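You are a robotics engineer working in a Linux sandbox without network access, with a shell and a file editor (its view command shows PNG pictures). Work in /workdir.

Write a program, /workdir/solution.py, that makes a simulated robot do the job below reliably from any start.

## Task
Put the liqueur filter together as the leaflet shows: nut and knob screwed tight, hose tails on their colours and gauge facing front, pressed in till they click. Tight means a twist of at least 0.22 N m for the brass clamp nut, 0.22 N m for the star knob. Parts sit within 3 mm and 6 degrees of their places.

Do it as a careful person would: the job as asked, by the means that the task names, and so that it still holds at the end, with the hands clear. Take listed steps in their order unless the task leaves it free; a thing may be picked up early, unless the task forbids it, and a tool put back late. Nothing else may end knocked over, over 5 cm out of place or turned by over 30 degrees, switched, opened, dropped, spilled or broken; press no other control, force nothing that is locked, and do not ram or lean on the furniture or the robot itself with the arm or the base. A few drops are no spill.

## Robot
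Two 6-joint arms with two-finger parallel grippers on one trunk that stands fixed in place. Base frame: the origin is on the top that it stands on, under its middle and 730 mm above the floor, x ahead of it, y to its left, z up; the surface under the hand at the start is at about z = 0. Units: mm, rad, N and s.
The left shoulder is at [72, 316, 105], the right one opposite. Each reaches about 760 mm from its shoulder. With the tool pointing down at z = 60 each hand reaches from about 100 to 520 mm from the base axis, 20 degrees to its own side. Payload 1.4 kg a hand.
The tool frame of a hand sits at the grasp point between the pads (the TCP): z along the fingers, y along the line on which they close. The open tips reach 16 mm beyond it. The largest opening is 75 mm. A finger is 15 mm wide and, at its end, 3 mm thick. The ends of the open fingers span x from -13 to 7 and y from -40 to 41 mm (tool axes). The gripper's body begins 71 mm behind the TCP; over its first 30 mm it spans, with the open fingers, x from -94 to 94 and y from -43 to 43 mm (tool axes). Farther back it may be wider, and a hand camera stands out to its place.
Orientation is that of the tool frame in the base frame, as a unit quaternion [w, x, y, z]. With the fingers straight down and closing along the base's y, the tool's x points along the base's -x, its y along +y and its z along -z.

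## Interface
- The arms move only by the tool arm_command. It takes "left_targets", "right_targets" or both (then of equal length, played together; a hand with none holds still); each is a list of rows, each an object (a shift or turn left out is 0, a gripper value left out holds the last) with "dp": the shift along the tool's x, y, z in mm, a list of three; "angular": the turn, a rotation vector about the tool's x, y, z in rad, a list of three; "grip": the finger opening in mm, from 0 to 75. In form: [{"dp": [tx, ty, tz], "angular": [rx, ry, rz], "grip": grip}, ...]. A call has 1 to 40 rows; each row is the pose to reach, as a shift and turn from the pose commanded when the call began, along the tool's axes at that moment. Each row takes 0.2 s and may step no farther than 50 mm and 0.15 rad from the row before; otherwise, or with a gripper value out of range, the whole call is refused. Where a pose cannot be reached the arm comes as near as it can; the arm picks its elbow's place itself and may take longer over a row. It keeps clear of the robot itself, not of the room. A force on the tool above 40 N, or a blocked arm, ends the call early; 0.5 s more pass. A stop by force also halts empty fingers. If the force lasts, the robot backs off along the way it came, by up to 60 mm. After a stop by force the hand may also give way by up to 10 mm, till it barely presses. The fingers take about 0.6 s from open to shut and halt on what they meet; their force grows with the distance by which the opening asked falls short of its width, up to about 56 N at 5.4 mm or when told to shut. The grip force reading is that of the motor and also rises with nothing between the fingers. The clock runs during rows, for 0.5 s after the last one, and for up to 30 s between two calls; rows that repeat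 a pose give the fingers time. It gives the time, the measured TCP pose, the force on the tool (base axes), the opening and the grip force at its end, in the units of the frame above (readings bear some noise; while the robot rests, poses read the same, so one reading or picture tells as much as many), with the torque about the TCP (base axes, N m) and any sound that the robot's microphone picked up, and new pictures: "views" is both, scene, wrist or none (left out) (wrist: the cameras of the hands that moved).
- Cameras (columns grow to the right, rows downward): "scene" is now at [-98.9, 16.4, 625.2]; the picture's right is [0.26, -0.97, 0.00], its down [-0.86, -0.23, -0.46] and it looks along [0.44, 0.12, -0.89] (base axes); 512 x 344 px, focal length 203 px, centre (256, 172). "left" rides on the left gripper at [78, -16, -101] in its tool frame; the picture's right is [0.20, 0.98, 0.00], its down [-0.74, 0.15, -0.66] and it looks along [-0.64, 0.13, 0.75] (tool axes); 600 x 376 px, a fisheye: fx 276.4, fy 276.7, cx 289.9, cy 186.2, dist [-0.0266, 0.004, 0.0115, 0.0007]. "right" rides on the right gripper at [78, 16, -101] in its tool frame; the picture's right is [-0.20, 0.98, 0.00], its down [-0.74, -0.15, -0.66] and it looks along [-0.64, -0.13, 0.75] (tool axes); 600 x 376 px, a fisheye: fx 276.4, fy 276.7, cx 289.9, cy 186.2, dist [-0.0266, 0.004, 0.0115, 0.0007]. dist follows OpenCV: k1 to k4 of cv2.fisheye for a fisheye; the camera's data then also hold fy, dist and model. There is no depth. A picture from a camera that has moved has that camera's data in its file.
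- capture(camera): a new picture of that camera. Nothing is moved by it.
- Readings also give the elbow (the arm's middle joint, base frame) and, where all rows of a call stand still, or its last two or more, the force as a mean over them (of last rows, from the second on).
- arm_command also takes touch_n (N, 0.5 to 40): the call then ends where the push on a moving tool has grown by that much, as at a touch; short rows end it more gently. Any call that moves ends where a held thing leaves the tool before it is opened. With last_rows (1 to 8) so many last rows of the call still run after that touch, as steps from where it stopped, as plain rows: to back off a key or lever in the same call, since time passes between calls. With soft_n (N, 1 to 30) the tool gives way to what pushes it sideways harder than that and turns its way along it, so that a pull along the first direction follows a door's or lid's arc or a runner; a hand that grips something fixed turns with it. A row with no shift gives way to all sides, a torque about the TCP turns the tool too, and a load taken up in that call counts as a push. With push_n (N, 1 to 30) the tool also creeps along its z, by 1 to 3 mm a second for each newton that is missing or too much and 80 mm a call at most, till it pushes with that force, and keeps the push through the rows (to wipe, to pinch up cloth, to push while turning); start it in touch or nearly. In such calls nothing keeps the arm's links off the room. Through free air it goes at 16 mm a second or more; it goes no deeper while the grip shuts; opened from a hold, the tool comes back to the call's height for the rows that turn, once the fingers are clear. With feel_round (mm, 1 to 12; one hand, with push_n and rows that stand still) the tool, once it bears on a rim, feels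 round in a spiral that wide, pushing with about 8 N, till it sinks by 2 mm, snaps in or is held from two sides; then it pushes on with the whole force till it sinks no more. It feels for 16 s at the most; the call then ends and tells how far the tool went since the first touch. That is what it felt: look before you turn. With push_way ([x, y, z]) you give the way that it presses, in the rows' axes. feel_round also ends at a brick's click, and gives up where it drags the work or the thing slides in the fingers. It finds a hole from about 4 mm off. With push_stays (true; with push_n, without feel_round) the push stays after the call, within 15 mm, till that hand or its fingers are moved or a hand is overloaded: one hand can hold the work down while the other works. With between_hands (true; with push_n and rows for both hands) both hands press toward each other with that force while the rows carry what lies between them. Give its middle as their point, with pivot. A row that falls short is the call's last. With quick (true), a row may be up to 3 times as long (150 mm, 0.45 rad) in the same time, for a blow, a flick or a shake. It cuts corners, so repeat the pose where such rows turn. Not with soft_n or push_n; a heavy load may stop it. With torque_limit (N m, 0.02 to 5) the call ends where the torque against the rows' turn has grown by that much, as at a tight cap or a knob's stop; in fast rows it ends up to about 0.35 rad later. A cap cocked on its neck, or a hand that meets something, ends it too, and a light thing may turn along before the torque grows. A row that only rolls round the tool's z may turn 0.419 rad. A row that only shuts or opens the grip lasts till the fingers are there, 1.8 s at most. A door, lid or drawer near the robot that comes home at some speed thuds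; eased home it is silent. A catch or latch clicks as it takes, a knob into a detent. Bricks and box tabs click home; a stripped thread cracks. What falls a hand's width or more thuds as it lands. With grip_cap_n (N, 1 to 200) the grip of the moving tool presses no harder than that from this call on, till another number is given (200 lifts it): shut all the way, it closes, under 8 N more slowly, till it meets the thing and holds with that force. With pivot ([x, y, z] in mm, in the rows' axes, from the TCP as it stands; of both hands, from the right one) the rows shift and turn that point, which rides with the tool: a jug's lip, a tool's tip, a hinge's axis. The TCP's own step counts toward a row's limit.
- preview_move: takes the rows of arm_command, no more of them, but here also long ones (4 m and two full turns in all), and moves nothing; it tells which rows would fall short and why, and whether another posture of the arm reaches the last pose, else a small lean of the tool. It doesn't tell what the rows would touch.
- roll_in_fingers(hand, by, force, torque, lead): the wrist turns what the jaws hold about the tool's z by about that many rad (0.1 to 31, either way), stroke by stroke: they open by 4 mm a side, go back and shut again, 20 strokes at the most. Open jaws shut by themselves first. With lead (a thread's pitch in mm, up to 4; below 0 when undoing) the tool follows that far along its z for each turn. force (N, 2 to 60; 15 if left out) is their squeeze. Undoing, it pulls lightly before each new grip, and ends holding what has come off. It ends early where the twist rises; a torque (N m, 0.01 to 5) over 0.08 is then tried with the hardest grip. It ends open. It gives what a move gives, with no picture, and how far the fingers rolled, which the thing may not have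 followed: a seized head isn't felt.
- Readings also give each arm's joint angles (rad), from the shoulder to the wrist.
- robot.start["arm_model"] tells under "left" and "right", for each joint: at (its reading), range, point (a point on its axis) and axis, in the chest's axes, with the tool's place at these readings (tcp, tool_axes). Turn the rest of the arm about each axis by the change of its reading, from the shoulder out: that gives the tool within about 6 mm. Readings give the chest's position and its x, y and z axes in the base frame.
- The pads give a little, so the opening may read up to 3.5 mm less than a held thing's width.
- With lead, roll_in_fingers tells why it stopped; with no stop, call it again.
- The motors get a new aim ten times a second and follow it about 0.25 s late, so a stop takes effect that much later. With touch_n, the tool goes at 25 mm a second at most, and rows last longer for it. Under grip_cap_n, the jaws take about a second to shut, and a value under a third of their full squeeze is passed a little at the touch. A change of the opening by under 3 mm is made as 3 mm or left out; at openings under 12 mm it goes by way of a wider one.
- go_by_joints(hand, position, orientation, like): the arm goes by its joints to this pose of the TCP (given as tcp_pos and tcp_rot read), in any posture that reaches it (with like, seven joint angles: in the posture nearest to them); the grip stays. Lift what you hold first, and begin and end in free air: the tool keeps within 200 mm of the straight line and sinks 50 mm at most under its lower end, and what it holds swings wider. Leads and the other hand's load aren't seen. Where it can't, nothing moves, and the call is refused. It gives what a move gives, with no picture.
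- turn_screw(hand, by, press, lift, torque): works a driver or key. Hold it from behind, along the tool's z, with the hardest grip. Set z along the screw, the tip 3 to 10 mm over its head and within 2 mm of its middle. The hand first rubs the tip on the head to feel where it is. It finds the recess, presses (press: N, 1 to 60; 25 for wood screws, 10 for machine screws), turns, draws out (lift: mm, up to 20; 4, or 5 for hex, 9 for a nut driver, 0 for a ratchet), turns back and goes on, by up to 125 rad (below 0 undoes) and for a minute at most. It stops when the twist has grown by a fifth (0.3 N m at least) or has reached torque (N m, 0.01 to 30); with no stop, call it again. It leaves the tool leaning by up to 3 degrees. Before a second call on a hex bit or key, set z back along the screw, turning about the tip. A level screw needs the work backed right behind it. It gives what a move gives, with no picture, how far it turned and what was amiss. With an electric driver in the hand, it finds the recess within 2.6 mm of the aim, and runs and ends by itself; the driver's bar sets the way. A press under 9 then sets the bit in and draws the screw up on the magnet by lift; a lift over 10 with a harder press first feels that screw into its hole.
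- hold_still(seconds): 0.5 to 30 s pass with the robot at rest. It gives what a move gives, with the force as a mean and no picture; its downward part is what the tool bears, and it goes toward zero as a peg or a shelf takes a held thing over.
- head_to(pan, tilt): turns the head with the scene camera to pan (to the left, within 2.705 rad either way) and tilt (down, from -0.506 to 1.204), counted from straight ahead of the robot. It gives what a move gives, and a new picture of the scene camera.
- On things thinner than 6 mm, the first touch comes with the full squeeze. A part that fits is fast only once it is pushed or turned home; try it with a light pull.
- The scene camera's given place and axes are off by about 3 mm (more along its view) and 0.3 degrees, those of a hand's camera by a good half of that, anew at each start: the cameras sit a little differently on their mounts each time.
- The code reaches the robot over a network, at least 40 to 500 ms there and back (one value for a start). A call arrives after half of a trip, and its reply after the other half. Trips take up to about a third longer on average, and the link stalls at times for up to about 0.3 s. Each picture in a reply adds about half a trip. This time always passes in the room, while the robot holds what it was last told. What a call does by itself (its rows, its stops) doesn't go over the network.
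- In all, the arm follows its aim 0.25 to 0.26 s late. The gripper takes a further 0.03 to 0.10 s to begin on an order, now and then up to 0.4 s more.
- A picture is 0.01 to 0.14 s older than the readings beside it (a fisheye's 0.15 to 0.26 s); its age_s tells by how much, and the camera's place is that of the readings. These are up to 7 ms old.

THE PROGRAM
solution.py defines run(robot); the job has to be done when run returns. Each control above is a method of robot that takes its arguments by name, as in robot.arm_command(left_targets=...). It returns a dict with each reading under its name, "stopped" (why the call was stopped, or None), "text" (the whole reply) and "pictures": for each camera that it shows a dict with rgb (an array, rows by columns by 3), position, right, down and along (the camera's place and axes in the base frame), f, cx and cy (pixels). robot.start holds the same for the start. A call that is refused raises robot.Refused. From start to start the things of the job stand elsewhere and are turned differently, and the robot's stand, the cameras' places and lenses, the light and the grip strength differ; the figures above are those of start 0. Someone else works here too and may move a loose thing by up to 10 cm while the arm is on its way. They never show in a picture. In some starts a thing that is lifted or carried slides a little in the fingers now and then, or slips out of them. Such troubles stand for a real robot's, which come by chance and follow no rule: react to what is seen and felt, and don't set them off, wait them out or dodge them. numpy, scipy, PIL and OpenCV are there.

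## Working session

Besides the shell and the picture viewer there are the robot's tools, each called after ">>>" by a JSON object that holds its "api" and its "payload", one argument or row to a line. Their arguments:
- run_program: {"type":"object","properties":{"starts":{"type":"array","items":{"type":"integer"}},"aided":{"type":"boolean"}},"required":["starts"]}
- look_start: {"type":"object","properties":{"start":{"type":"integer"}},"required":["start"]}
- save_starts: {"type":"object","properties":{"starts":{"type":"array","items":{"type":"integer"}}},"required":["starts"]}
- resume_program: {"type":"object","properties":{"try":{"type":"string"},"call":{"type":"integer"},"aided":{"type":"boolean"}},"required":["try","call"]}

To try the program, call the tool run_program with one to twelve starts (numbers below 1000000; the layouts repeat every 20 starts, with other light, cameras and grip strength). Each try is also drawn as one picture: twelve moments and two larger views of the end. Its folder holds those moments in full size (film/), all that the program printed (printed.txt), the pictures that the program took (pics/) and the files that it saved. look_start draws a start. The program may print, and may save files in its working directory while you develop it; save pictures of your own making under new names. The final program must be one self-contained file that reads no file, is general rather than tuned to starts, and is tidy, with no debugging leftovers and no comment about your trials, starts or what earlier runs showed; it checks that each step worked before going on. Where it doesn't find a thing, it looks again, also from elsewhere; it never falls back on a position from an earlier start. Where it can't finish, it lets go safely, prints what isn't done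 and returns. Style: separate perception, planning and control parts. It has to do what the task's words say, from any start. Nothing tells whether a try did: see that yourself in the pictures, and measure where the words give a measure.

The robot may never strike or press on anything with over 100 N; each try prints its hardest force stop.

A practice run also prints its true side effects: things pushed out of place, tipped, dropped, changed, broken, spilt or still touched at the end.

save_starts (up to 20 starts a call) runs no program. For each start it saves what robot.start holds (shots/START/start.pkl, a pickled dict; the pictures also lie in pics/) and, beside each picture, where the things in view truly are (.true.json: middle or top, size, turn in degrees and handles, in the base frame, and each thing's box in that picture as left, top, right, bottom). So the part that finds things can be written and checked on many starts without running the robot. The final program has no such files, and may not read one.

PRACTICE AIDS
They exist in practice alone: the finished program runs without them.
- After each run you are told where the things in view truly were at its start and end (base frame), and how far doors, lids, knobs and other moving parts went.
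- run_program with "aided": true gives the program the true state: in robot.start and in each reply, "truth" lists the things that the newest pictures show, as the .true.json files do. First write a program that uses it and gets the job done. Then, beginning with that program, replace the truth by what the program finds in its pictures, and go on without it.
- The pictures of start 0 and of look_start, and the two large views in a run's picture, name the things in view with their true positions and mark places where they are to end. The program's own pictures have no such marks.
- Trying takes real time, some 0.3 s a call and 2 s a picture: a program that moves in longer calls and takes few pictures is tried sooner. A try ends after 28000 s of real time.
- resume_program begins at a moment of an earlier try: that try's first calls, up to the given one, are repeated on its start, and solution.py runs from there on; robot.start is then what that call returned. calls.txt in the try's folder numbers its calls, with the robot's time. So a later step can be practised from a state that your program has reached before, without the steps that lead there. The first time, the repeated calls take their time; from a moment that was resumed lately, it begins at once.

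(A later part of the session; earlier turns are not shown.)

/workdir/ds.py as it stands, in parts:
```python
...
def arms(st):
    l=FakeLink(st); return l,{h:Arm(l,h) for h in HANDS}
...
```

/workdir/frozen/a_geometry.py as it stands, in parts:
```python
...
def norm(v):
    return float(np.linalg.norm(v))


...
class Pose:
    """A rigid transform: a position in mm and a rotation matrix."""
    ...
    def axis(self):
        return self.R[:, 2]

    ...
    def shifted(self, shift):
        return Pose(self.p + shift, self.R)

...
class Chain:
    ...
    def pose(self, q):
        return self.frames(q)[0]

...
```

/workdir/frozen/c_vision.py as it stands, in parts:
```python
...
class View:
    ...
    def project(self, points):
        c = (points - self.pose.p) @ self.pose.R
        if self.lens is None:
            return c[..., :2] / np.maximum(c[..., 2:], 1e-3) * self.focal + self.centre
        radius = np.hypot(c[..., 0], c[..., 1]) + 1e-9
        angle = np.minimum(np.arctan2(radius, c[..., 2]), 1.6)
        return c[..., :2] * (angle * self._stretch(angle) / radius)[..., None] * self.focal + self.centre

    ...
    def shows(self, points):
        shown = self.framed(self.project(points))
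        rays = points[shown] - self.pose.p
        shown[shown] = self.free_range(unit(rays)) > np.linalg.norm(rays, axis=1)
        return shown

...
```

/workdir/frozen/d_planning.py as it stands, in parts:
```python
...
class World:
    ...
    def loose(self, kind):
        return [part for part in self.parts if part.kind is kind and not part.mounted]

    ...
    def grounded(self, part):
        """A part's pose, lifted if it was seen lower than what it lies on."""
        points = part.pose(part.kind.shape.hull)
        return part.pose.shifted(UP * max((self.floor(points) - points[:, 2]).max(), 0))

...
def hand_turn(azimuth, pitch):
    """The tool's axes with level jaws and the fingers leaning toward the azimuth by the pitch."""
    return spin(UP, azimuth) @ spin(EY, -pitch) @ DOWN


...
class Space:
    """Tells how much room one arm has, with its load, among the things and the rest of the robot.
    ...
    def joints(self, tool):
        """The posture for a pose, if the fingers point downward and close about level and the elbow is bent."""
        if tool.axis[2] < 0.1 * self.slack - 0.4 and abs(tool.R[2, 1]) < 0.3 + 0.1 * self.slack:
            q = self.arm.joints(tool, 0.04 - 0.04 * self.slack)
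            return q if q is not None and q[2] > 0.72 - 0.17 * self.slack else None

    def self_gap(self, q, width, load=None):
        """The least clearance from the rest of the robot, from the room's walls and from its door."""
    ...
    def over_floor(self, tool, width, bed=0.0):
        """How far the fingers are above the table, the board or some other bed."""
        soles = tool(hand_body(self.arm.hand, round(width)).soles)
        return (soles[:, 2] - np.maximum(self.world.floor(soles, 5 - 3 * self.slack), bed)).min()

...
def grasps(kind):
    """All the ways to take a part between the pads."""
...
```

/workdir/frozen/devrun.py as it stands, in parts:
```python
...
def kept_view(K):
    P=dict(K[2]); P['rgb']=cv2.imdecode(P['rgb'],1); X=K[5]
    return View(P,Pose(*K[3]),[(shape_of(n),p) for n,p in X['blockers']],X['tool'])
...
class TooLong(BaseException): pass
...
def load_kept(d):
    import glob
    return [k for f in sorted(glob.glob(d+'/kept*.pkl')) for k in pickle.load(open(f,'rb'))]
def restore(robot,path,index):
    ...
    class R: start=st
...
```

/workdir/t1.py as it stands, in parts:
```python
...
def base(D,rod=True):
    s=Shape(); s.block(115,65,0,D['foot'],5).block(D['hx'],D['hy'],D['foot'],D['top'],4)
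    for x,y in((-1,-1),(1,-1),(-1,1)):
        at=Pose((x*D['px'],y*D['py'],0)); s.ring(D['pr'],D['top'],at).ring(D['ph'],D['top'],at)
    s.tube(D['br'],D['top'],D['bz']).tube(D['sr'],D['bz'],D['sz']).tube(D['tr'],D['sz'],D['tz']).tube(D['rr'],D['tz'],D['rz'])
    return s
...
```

View /workdir/v/a.png

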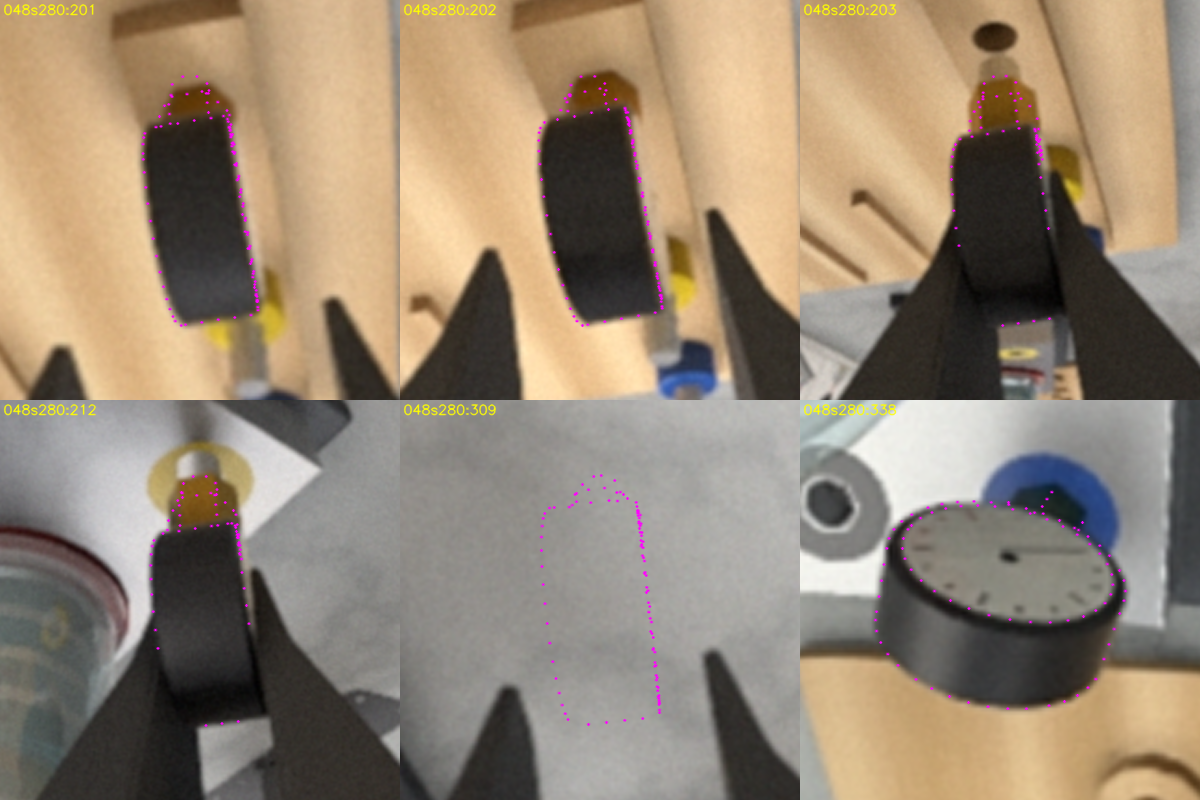

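```bash
cd /workdir && sed -n '/STEP 12/,/STEP 13/p' runs/048_start280/log.txt | grep " base " | cut -c1-130 | head -10; grep -h "plan bowl" runs/04[3-8]*/log.txt | cut -c18-90 | sed 's/(0.0), //g' | awk '{printf "%s; ", $0}' | sed 's/\[[^]]*\]//g; s/, 0, 0, (95.0)) 52//g; s/, 95.0) 52//g'; python3 show.py 048s280:137,145,155,156,159,176 3 400
```

```text
 1041 base 0.00 0.00 0 [0. 0. 0. 0. 0. 0.] #137
 1055 base 0.59 0.06 55 [2.3 4.6 0.8 0.2 0.3 0. ] #139
 1060 base 0.65 0.06 54 [3.  4.  0.6 0.  0.2 0. ] #141
 1064 base 0.66 0.06 54 [-0.4  1.7  0.5  0.1  0.3  0. ] #143
 1069 base 0.67 0.06 53 [ 0.8 -0.4  0.5  0.1  0.3  0. ] #145
 1074 base 0.56 0.06 52 [ 0.5  2.  -0.5  0.1  0.2  0. ] #147
 1079 base 0.53 0.06 52 [-0.3  0.7 -0.4  0.   0.1  0. ] #149
 1084 base 0.46 0.06 52 [-1.2  1.8 -1.   0.1  0.2  0. ] #151
 1088 base 0.55 0.06 52 [-0.5  1.2 -1.7  0.3  0.6 -0. ] #153
 1093 base 0.48 0.06 50 [-1.   0.1 -2.   0.1  0.2  0. ] #155
 396.8 -180.2   56.5] right 1.35 (35, 95) 52 direct;  406.4 -525.5   58.2] right 2.01 (35, 95) 52 direct;  417.8 -184.9   50.8] right 0.74 (42, 95) 52 direct;  378.9 -359.4   50.2] right 2.63 (42, 95) 52 direct;  390.  -252.4   57.8] right 2.49 (42, 95) 52 direct; 110.2 103.9  54.3] left 3.13 (35, 95) 52 direct;  446.5 -534.2   53.5] right 0.80 (28, 95) 52 direct;  417.7 -294.7   57.4] right 2.39 (48, 95) 52 direct;  438.3 -400.6   58.8] right 2.10 (28, 95) 52 direct;  439.7 -512.5   49.6] right 0.35 (35, 95) 52 direct;  428.4 -505.3   57.9] right 2.20 (35, 95) 52 direct;  337.9 -258.7   58.4] right 3.27 (48, 95) 52 direct; 167.2 166.1  61.6] right 4.80 (20, 95) 52 table;  395.5 -251.6   59.8] right 4.48 (48 dire; 250.3 252.   55. ] left 2.70 (35 direct;  373.6 -425.5   56.7] right 2.38 (35 dire; 328.2 -21.2  36.9] left 9.67 (90 table; 328.3 -20.2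  36.3] left 12.18 (90 table; 320.  -39.6  46.6] left 5.70 (-48, 0, 0, (95.0)) 36 direct; 320.1 -31.4  48.1] left 7.76 (42, 0, 0, (95.0)) 36 direct;  476.5 -474.4   51.3] right 0.32 (28 dire;  476.9 -465.6   48.8] right 0.24 (28 dire;  463.2 -462.2   55.1] right 1.03 (28 dire;  453.2 -324.8   57.8] right 1.74 (28 dire; 449.6 128.9  46.6] right 4.65 (-48 direct;  370.2 -424.9   55.1] right 1.75 (48 dire;  395.7 -252.7   57.1] right 3.31 (48 dire;  369.7 -423.6   56.1] right 1.52 (35 dire;  454.8 -408.7   51.4] right 0.43 (35 dire;  333.5 -590.9   55.1] right 0.79 (28 dire;  416.1 -609.6   53.5] right 0.75 (28 dire;  413.2 -602.9   55.9] right 1.40 (35 dire;  413.6 -268.8   52.8] right 1.83 (48 dire;  396.1 -252.3   58.4] right 3.90 (48 dire; 133.9  64.1  53.4] left 3.19 (35 direct;  411.1 -186.5   55.9] right 2.59 (48 dire;  399.8 -250.3   46.8] right 1.39 (48 dire;  474.7 -468.    49.1] right 0.22 (28 dire;  438.3 -452.4   61. ] right 2.92 (28 dire;  454.1 -325.3   58.3] right 1.92 (28 dire;  437.2 -400.2   59.2] right 2.26 (28 dire; 
```

View /workdir/v/a.png

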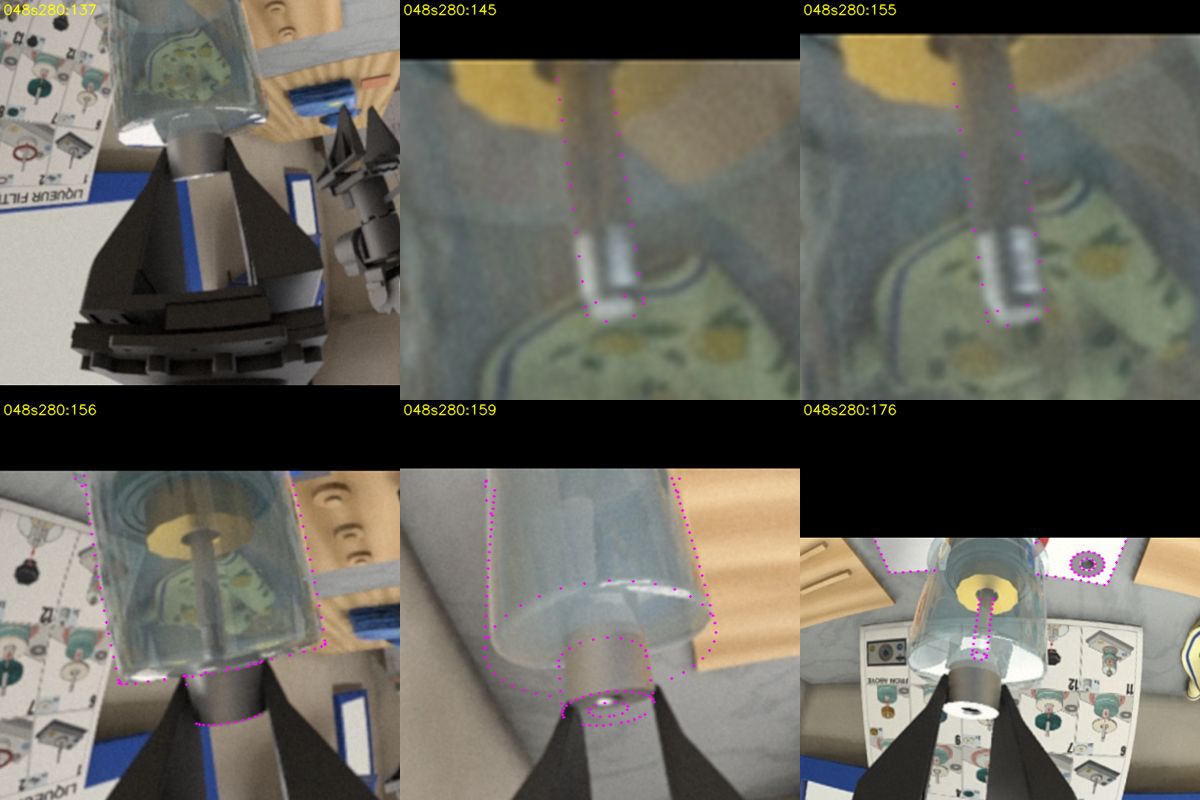

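```bash
cd /workdir && cat > t62.py <<'E'
import sys
from devrun import *
job=restore(None,sys.argv[1],int(sys.argv[2])); w=job.world; kind=globals()[sys.argv[3]]
part=w.loose(kind)[0]; pose=w.grounded(part); print(part.pose.p,pose.p,np.round(pose.axis,2),'base',w.base.p,w.base.yaw,[(p.p,round(p.yaw)) for s,p in w.boards])
for arm in job.arms:
    sp=Space(w,arm,None,True,.6)
    for g in grasps(kind):
        tool=pose@g.tool
        if tool.axis[2]>-.34 or abs(tool.R[2,1])>.1: continue
        qs=[sp.joints(tool.shifted(s)) for s in (0*UP,-tool.axis*APPROACH,UP*25)]
        if qs[0] is None: continue
        print(arm.hand[0],g.family[0],g.family[-1],[q is not None for q in qs],'floor %.1f'%sp.over_floor(tool,g.opening),'%.1f'%sp.over_floor(tool,g.width+9),'gap %.1f'%sp.gap(qs[0],g.width+9))
E
python3 t62.py runs/048_start287 16 BLUE; grep -E " spot | located" runs/048_start287/log.txt | head -6; python3 show.py 048s287:216,217 2 500 250
```

```text
[ 271.6 -235.1    8.3] [ 271.6 -235.1   12.8] [-0.8 -0.7  0.1] base [260.3 -92.3   0. ] -90.85391951242303 [(array([324., 188.,   0.]), 0), (array([ 348., -392.,    0.]), -4)]
r -105 28.0 [True, True, True] floor 0.6 0.6 gap -0.0
r -90 28.0 [True, True, True] floor 1.3 1.3 gap -4.3
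r -75 28.0 [True, True, True] floor 0.0 0.0 gap -27.5
r -62 28.0 [True, True, True] floor -0.8 -0.8 gap -29.5
r -56 28.0 [True, True, True] floor -1.0 -1.0 gap -30.0
r -52 28.0 [True, True, True] floor -1.2 -1.2 gap -27.8
r -105 9.5 [True, True, True] floor -0.2 2.1 gap -4.8
r -90 9.5 [True, True, True] floor 0.5 0.5 gap 1.7
r -75 9.5 [True, True, True] floor -0.8 -0.8 gap -12.5
r -62 9.5 [True, True, True] floor -1.6 -1.6 gap -28.5
r -56 9.5 [True, True, True] floor -1.9 -1.9 gap -23.8
r -52 9.5 [True, True, True] floor -2.0 -2.0 gap -21.0
r -48 9.5 [True, True, True] floor -2.1 -2.1 gap -18.7
r -40 9.5 [True, True, True] floor -2.2 -2.2 gap -20.0
r -30 9.5 [True, True, True] floor -10.2 -10.2 gap -37.2
    7 located 0.76 [355.2 -73.9   0. ] -91.29
  171 spot [354.7 -79.5   0. ] -91.29 [-100.  -10.    0.] 21.22
  214 located 0.72 [261.1 -84.4   0.1] -90.82
  214 spot [261.1 -84.4   0. ] -90.82 [-20.   0.   0.] 0.24
 1018 located 0.72 [261.  -84.2   0. ] -90.91
 1643 located 0.74 [261.1 -84.3   0.1] -90.91
```

View /workdir/v/a.png

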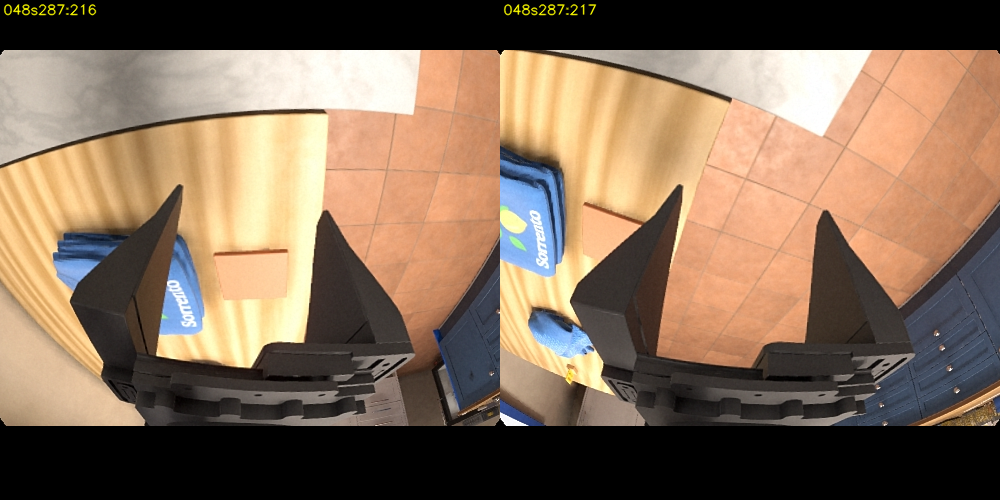

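```bash
cd /workdir && cat > t63.py <<'E'
import sys
from devrun import *
job=restore(None,'runs/048_start287',16); w=job.world; kind=BLUE
part=w.loose(kind)[0]; pose=w.grounded(part); arm=job.arms[1]; sp=Space(w,arm,part,True,.6)
for arm in job.arms:
  sp=Space(w,arm,part,True,.6)
  for az in range(-120,121,20):
    row=[]
    for pitch in (-15,0,15,28):
        R=hand_turn(az,pitch); tool=Pose(pose(UP*9.5)-R@PAD_POINT,R); q=sp.joints(tool); q2=sp.joints(tool.shifted(-tool.axis*62))
        row.append('%6.1f %6.1f %6.1f |'%(sp.gap(q,35),sp.self_gap(q,35),sp.gap(q2,35)) if q is not None and q2 is not None else ' '*21+'|')
    if any('.' in r for r in row): print(arm.hand[0],'%4d'%az,*row)
K=load_kept('runs/048_start287'); 
ims=[]
for d in ('048_start287','048_start280','047_start276'):
    K=load_kept('runs/'+d)[:20]; x,y=np.mgrid[-200:700:4,-950:950:4]; P=np.dstack([x,y,0*x]).astype(float); acc=0; n=0
    for k in K:
        v=kept_view(k); ok=v.shows(P.reshape(-1,3)).reshape(x.shape)/ (np.linalg.norm(P-v.pose.p,axis=-1)/300)**8; px=v.project(P).astype(np.float32)
        acc=acc+cv2.remap(v.rgb,px[...,0],px[...,1],1)*ok[...,None]; n=n+ok
    im=(acc/(n[...,None]+1e-12)).astype(np.uint8).copy(); ww=restore(None,'runs/'+d,2).world; ys=[p.p[1] for s,p in ww.boards]; print(d,ys)
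    cv2.rectangle(im,(int((min(ys)-300+950)/4),int((-60+200)/4)),(int((max(ys)+300+950)/4),int((500+200)/4)),(255,0,0),1); ims.append(im[::-1,::-1])
cv2.imwrite('v/a.png',cv2.resize(np.vstack(ims)[...,::-1],None,fx=1.5,fy=1.5))
E
python3 t63.py
```

```text
l  -80                      |                      |                      |  -16.7   33.6  -11.7 |
l  -60                      |                      |                      |    7.8   32.3   15.0 |
r -120   10.0   10.0    9.3 |                      |                      |                      |
r -100   14.7   46.4   30.0 |   19.1   45.3   30.0 |                      |                      |
r  -80   14.3   46.4   30.0 |   18.0   71.2   30.0 |  -12.8   71.3  -10.9 |                      |
r  -60   12.1   46.4   30.0 |   11.3   67.2   23.9 |   -0.8   67.2   13.9 |   -1.9   55.0   -2.0 |
r  -40   10.8   46.4   30.0 |   11.4   46.3   30.0 |    9.5   44.2   20.7 |    6.0   42.5   15.1 |
r  -20   10.6   46.4   30.0 |   11.1   36.3   30.0 |    9.2   20.5   20.5 |    6.3   14.6   14.6 |
r    0   13.1   34.0   27.7 |   13.2   16.8   27.2 |   -2.1   -2.1   -2.5 |  -11.3  -11.3  -12.6 |
r   20   -0.9   42.1   26.6 |    7.7   25.1   25.1 |   -4.2   -4.2   -4.2 |  -37.2  -37.2  -38.0 |
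r   40   -4.3   28.1   26.6 |    3.5   10.8   11.5 |  -17.4  -17.4  -17.2 |  -27.7  -27.7  -32.3 |
r   60   -3.7   27.5   -3.9 |    2.3   25.9   20.0 |   11.2   23.8   23.0 |   12.6   12.6   10.9 |
r   80  -25.9   56.5  -15.3 |    4.8   54.7   24.2 |   15.9   52.7   30.0 |   20.2   40.6   30.0 |
r  100  -30.3   60.8  -13.9 |    4.7   72.3   24.2 |   15.7   68.4   30.0 |   12.8   40.6   30.0 |
r  120   -7.9   60.8   -4.1 |    2.3   67.2   17.7 |   11.2   67.2   30.0 |                      |
048_start287 [np.float64(188.0), np.float64(-392.0)]
048_start280 [np.float64(432.0), np.float64(-140.0)]
047_start276 [np.float64(104.0), np.float64(-488.0)]
```

View /workdir/v/a.png

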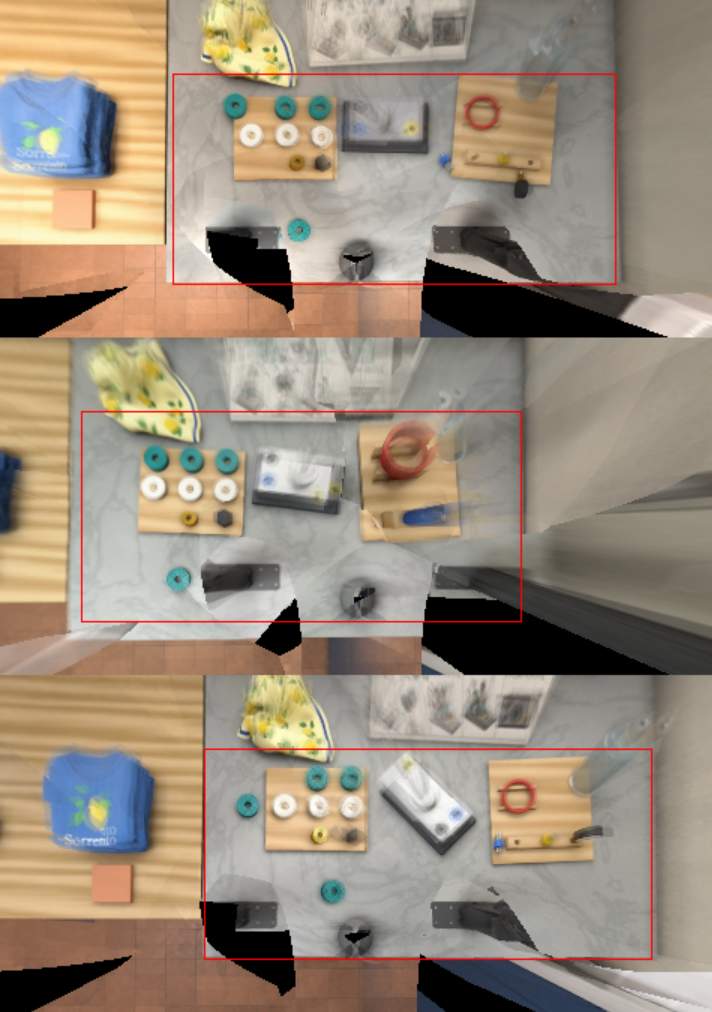

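```bash
cd /workdir && sed -n '/STEP 16/,/STEP 17/p' runs/048_start283/log.txt | grep -v " off \| rate \| base \| load " | cut -c1-120 | head -64; echo; sed -n '/STEP 17/,$p' runs/048_start289/log.txt | grep -v " off \| rate \| base \| load " | cut -c1-120 | head -30
```

```text
 1323 STEP 16 press in the blue tail t=1322.6
 1323 plan blue tail [196.7  -7.8  13.3] right 10.97 (-52, 0, 0, (0.0), (0.0), (9.5)) 33 stand
 1334 see blue tail 0.86 0.84 1.00 [-2.2  4.5  6.6  0.   0.2 -5.3] #174
 1338 see blue tail 0.86 0.88 1.00 [-1.  -0.9  0.8  0.  -0.1  0.3] #175
 1343 at [-0.2  0.  -0.4 -0.1  0.   0.1]
 1344 width 22.30 28.90
 1371    TRUE lined blue tail [-2.9 -0.1 68. ] tilt 0 yaw -60 [44.0, 93.0]
 1376 entered 8.71
 1380 pushed 5.81
 1383    TRUE let go blue tail [ 3.8 -6.2  1.1] tilt 1 yaw -60 [34.0, 83.0]
 1383 see blue tail 0.76 0.80 1.00 [-1.  -0.4 -0.8 -1.2 -0.7  0. ] #187
 1383 plan blue tail [227.9  95.5  56. ] left 1.98 (0, 0, 0, (0.0), (0.0), (9.5)) 44 direct
 1397 see blue tail 0.00 0.44 1.00 [ 0.3  0.7  2.6  0.   0.1 -0. ] #188
 1402 see blue tail 0.00 0.41 1.00 [ 2.4 -1.5 -5.8 -0.1 -0.1  0. ] #189
 1407 at [-1.6  1.3  0.   0.1  0.   0.3]
 1409 width 22.90 29.30
 1422    TRUE lined blue tail [-0.3  3.1 70. ] tilt 2 yaw -46 [45.0, 95.0]
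 1428 entered 7.46
 1432 pushed 4.67
 1434 press 6 [ 0.2 -1.4  4.  -0.7 -0.2 -0.2] [-1.2, -1.4, 9.3]
 1436 press 12 [-0.1 -1.5  3.1 -0.7 -0.1  0.1] [-0.3, 0.1, 14.2]
 1437 press 17 [-0.9 -1.8  2.3 -0.7  0.   0.2] [0.3, 0.0, 19.7]
 1439 press 22 [-1.1 -1.4  1.2 -0.4  0.3  0.2] [0.1, 0.2, 24.8]
 1441 press 27 [-2.5  0.3 -2.   0.3  0.8  0.1] [0.4, -1.9, 27.0]
 1442 press 31 [-2.5  0.2 -1.3 -0.   0.6  0.2] [2.0, -1.1, 28.1]
 1444 press 35 [-2.6  0.6 -2.3  0.   0.9  0.2] [-0.1, -1.4, 29.4]
 1450 TROUBLE press in the blue tail the blue tail did not click
 1460 located 0.89 [294.4 150.6  -0. ] 26.12
 1473    TRUE lined blue tail [-1.6  0.4 72. ] tilt 2 yaw -1 [47.0, 97.0]
 1480 entered 7.48
 1483 pushed 4.92
 1485 press 6 [ 0.2 -0.2  3.8 -0.7 -0.3  0. ] [0.8, -1.3, 11.0]
 1487 press 12 [ 0.4 -0.3  3.3 -0.6 -0.3 -0. ] [0.5, 0.6, 15.0]
 1489 press 17 [ 0.1 -0.2  2.5 -0.4 -0.6  0.1] [1.3, -0.5, 20.5]
 1491 press 22 [ 0.7  0.2  2.   0.3 -0.3 -0.1] [0.1, -0.2, 22.4]
 1493 press 27 [-1.   1.7 -0.9  0.8  0.2 -0.2] [0.7, -2.2, 29.4]
 1494 press 31 [-1.2  2.2 -2.2  0.6 -0.1 -0.2] [-0.5, -2.7, 30.2]
 1496 press 35 [-1.2  2.2 -2.6  0.7 -0.  -0.2] [-1.1, -2.4, 29.4]
 1502 TROUBLE press in the blue tail the blue tail did not click
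 1527    TRUE let go blue tail [ 5.7 -3.5 -4. ] tilt 0 yaw -48 [0.0, 49.0]
 1527 see blue tail 0.82 0.68 1.00 [ 1.6 -2.1 -1.7  8.4  1.1 -0. ] #204
 1536 located 0.89 [294.4 150.7  -0. ] 26.12
 1536 plan blue tail [112.1 -12.3  26.4] left 1.70 (0, 0, 0, (0.0), (0.0), (9.5)) 44 direct
 1547 see blue tail 0.83 0.70 1.00 [ 1.3  1.4 -1.  -0.  -0.   0. ] #205
 1551 see blue tail 0.88 0.79 1.00 [-2.1 -0.2  1.3  0.   0.  -0. ] #206
 1556 at [-0.2 -2.4 -0.2 -0.4 -0.  -0. ]
 1557 width 22.90 29.70
 1568    TRUE lined blue tail [ 0.2  1.7 70. ] tilt 1 yaw -47 [45.0, 95.0]
 1574 entered 7.51
 1578 pushed 4.61
 1579 press 6 [-0.4 -0.9  4.3  0.2 -0.  -0.3] [0.9, -0.9, 8.8]
 1581 press 12 [-0.5 -1.1  3.1  0.1  0.1 -0.3] [-0.3, -1.2, 14.7]
 1583 HEARD snap
 1583 press 17 [-0.6 -1.2 -1.   0.1  0.1 -0.2] [-0.7, -1.1, 18.1]
 1588    TRUE let go blue tail [-0.3  0.8 53. ] tilt 3 yaw -48 [28.0, 78.0]
 1588 seated 0.88 0.57 1.00 [ 0.5 -0.2 -0.9 -0.6 -0.4  0. ] #213
 1588 STEP 17 press in the yellow tail t=1588.3

 1467 STEP 17 press in the yellow tail t=1467.0
 1467 plan yellow tail [ 239.3 -294.7   12.2] right 12.09 (55, 0, 0, (0.0), (0.0), (9.5)) 44 direct
 1500 see yellow tail 0.84 0.69 1.00 [ 4.4 -7.   3.  -6.8 -0.2 -4.3] #182
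 1505 see yellow tail 0.81 0.68 1.00 [ 0.1 -0.1 -0.5 -1.2 -0.  -2.2] #183
 1510 at [ 0.4 -5.2 10.  -2.9 -0.   1.5]
 1510 width 44.40 0.10
 1513 TROUBLE press in the yellow tail the fingers missed the yellow tail
 1522 located 0.86 [149.6 -10.9  -0. ] -91.68
 1525 changes [([ 61.7, 622.4,  20. ]), ([141.4,  52.6,  20. ]), ([206.8, 186. ,  20. ]), ([ 245.1, -301.6,   13. ])] #1
 1530 found yellow tail [] #186 #187
 1539 found yellow tail [] #188 #189
 1546 found yellow tail [] #190 #191
 1556 found yellow tail [(([ 240.8, -300.7,   16.3]), 91)]
 1556 plan yellow tail [ 240.8 -300.7   16.3] right 12.40 (55, 0, 0, (0.0), (0.0), (28.0)) 20.50 direct
 1582 see yellow tail 0.82 0.66 1.00 [ 2.1 -3.8  0.1  1.1  0.   0.9] #192
 1587 see yellow tail 0.79 0.64 1.00 [-0.2  2.1  3.6  0.7  0.  -0.5] #193
 1592 at [ 7.1  1.8  7.5 -0.7 -2.1  1.5]
 1592 width 21.00 0.20
 1595 TROUBLE press in the yellow tail the fingers missed the yellow tail
 1603 located 0.86 [149.6 -10.9  -0. ] -91.67
 1605 changes [([  79.5, -642. ,   20. ]), ([142.4,  52.2,  20. ]), ([207.6, 186.4,  20. ]), ([ 242.6, -302.4,   20.4])]
 1605 found yellow tail [] #194 #195
 1612 found yellow tail [(([493.3, 324.6,  13. ]), 79)]
 1620 found yellow tail [] #196 #197
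 1628 found yellow tail [] #198 #199
 1638 found yellow tail [(([ 242.9, -302.3,   11.7]), 88)]
 1638 plan yellow tail [ 242.9 -302.3   11.7] right 15.38 (105, 0, 0, (0.0), (0.0), (9.5)) 44 table
 1674 see yellow tail 0.75 0.70 1.00 [ 1.3  0.7  4.7 -0.2  0.1 -1.1] #200
 1679 see yellow tail 0.69 0.65 1.00 [-0.4 -0.2  1.3 -1.   0.2 -1.8] #201
 1684 at [ 2.1 -1.5  2.5 -0.4 -0.7 -0.5]
```

```bash
cd /workdir && awk '$2>1405 && $2<1452' runs/048_start283/trace.txt | cut -c1-150; sed -n '/STEP 16/,/STEP 17/p' runs/048_start283/log.txt | grep " load " | tail -12| cut -c1-100; python3 show.py 048s283:188,189,190,193,195,200+048s289:183,193 4 300
```

```text
414 1406.9 arm_ l n21  -> p[243.5  97.4  64.1] w43.7 g0 F[-0.4  0.7 -0.9] T[0.02, -0.03, 0.04]  
415 1408.7 arm_ l n1 {'grip_cap_n': 30.0} -> p[243.7  96.7  64.4] w22.9 g29 F[-0.6  0.3  0. ] T[0.01, -0.01, -0.03]  
416 1410.6 arm_ l n6  -> p[243.5  97.5  89.7] w22.9 g29 F[ 1.3  0.3 -2.1] T[0.03, -0.02, -0.02]  
417 1411.6 arm_ l n1 {'grip_cap_n': 200} -> p[243.5  97.4  90.7] w22.6 g56 F[ 0.9  0.2 -1.2] T[-0.04, -0.01, -0.03]  
418 1413.6 arm_ l n7  -> p[242.9  96.5  97.7] w22.6 g57 F[-2.1  1.7 -0.9] T[0.02, -0.03, 0.0]  
419 1417.8 arm_ l n17  -> p[240.4 101.   74.9] w22.6 g57 F[-1.   0.5 -0.1] T[-0.03, -0.01, 0.03]  
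420 1421.5 arm_ l n15  -> p[241.6 100.2  74.6] w22.6 g57 F[-1.1  1.7 -1.3] T[0.0, 0.0, -0.01]  
421 1427.6 arm_ l n27  -> p[242.4  98.6  65.3] w22.6 g57 F[ 0.8 -1.2  1.3] T[-0.04, 0.0, -0.02]  
422 1429.8 arm_ l n8  -> p[241.9  98.4  62.6] w22.6 g57 F[0.6 0.6 6.3] T[-0.06, 0.02, 0.02]  
423 1431.6 arm_ l n6  -> p[242.2  98.6  62.6] w22.6 g57 F[-1.3  1.5  0.9] T[-0.02, 0.01, 0.01]  
424 1433.5 arm_ l n7  -> p[242.5  99.   61.5] w22.6 g57 F[-1.2 -1.4  9.3] T[-0.13, 0.04, 0.0]  
425 1435.5 arm_ l n7  -> p[242.4  99.1  60.7] w22.6 g57 F[-0.3  0.1 14.2] T[-0.13, 0.1, 0.01]  
426 1437.3 arm_ l n6  -> p[241.7  98.8  59.9] w22.6 g57 F[ 0.3  0.  19.7] T[-0.15, 0.16, 0.01]  
427 1439.0 arm_ l n6  -> p[241.6  99.2  58.9] w22.6 g57 F[ 0.1  0.2 24.8] T[-0.14, 0.22, 0.07]  
428 1440.8 arm_ l n6  -> p[240.4 100.6  55.9] w22.6 g57 F[ 0.4 -1.9 27. ] T[-0.13, 0.21, 0.1]  
429 1442.5 arm_ l n6  -> p[240.4 100.6  56.7] w22.6 g57 F[ 2.  -1.1 28.1] T[-0.08, 0.28, 0.14]  
430 1444.3 arm_ l n6  -> p[240.5 100.7  55.9] w22.9 g58 F[-0.1 -1.4 29.4] T[-0.08, 0.1, 0.1]  
431 1447.7 arm_ l n14  -> p[243.   99.1  60.2] w22.9 g58 F[-1.8  0.3 -0.2] T[0.12, -0.05, 0.06]  
432 1449.8 arm_ l n8  -> p[244.4  98.5  85.8] w22.6 g57 F[-0.9 -0.7 -1.9] T[-0.03, 0.01, 0.0]  
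433 1450.6 arm_ l n1 {'grip_cap_n': 30.0} -> p[244.7  98.5  86.1] w22.9 g31 F[-0.4 -0.3 -0.7] T[-0.02, 0.01, 0.01]  
 1411 load 0.42 0.64 [ 3.5 -1.  -0.1 -0.3  1.6  0. ] #190
 1414 load 0.83 0.62 [-8.   1.2 -5.6  0.6  1.1  0.2] #191
 1418 load 0.82 0.47 [-0.2 -0.  -0.  -0.1 -0.4  0. ] #193
 1422 load 0.80 0.57 [ 0.1  0.2  0.  -0.3  0.2  0. ] #195
 1458 load 0.88 0.62 [-0.1 -0.2  0.1  0.4 -0.  -0.1] #197
 1469 load 0.84 0.62 [-0.   0.  -0.2 -0.1 -0.3 -0. ] #198
 1473 load 0.73 0.61 [ 0.5  0.1 -0.6 -0.3 -0.4  0. ] #200
 1510 load 0.85 0.62 [-0.3 -0.2  0.4  0.4 -0.2 -0.1] #202
 1516 load 0.78 0.62 [ 0.1 -0.1 -0.1  0.2  0.2 -0. ] #203
 1559 load 0.73 0.73 [ 0.5  0.4 -1.1 -0.5  0.6  0. ] #207
 1564 load 0.74 0.63 [-0.3 -0.2  0.7  0.7  0.3 -0. ] #208
 1568 load 0.62 0.72 [ 0.2 -0.1 -0.4  0.2  0.1 -0. ] #210
```

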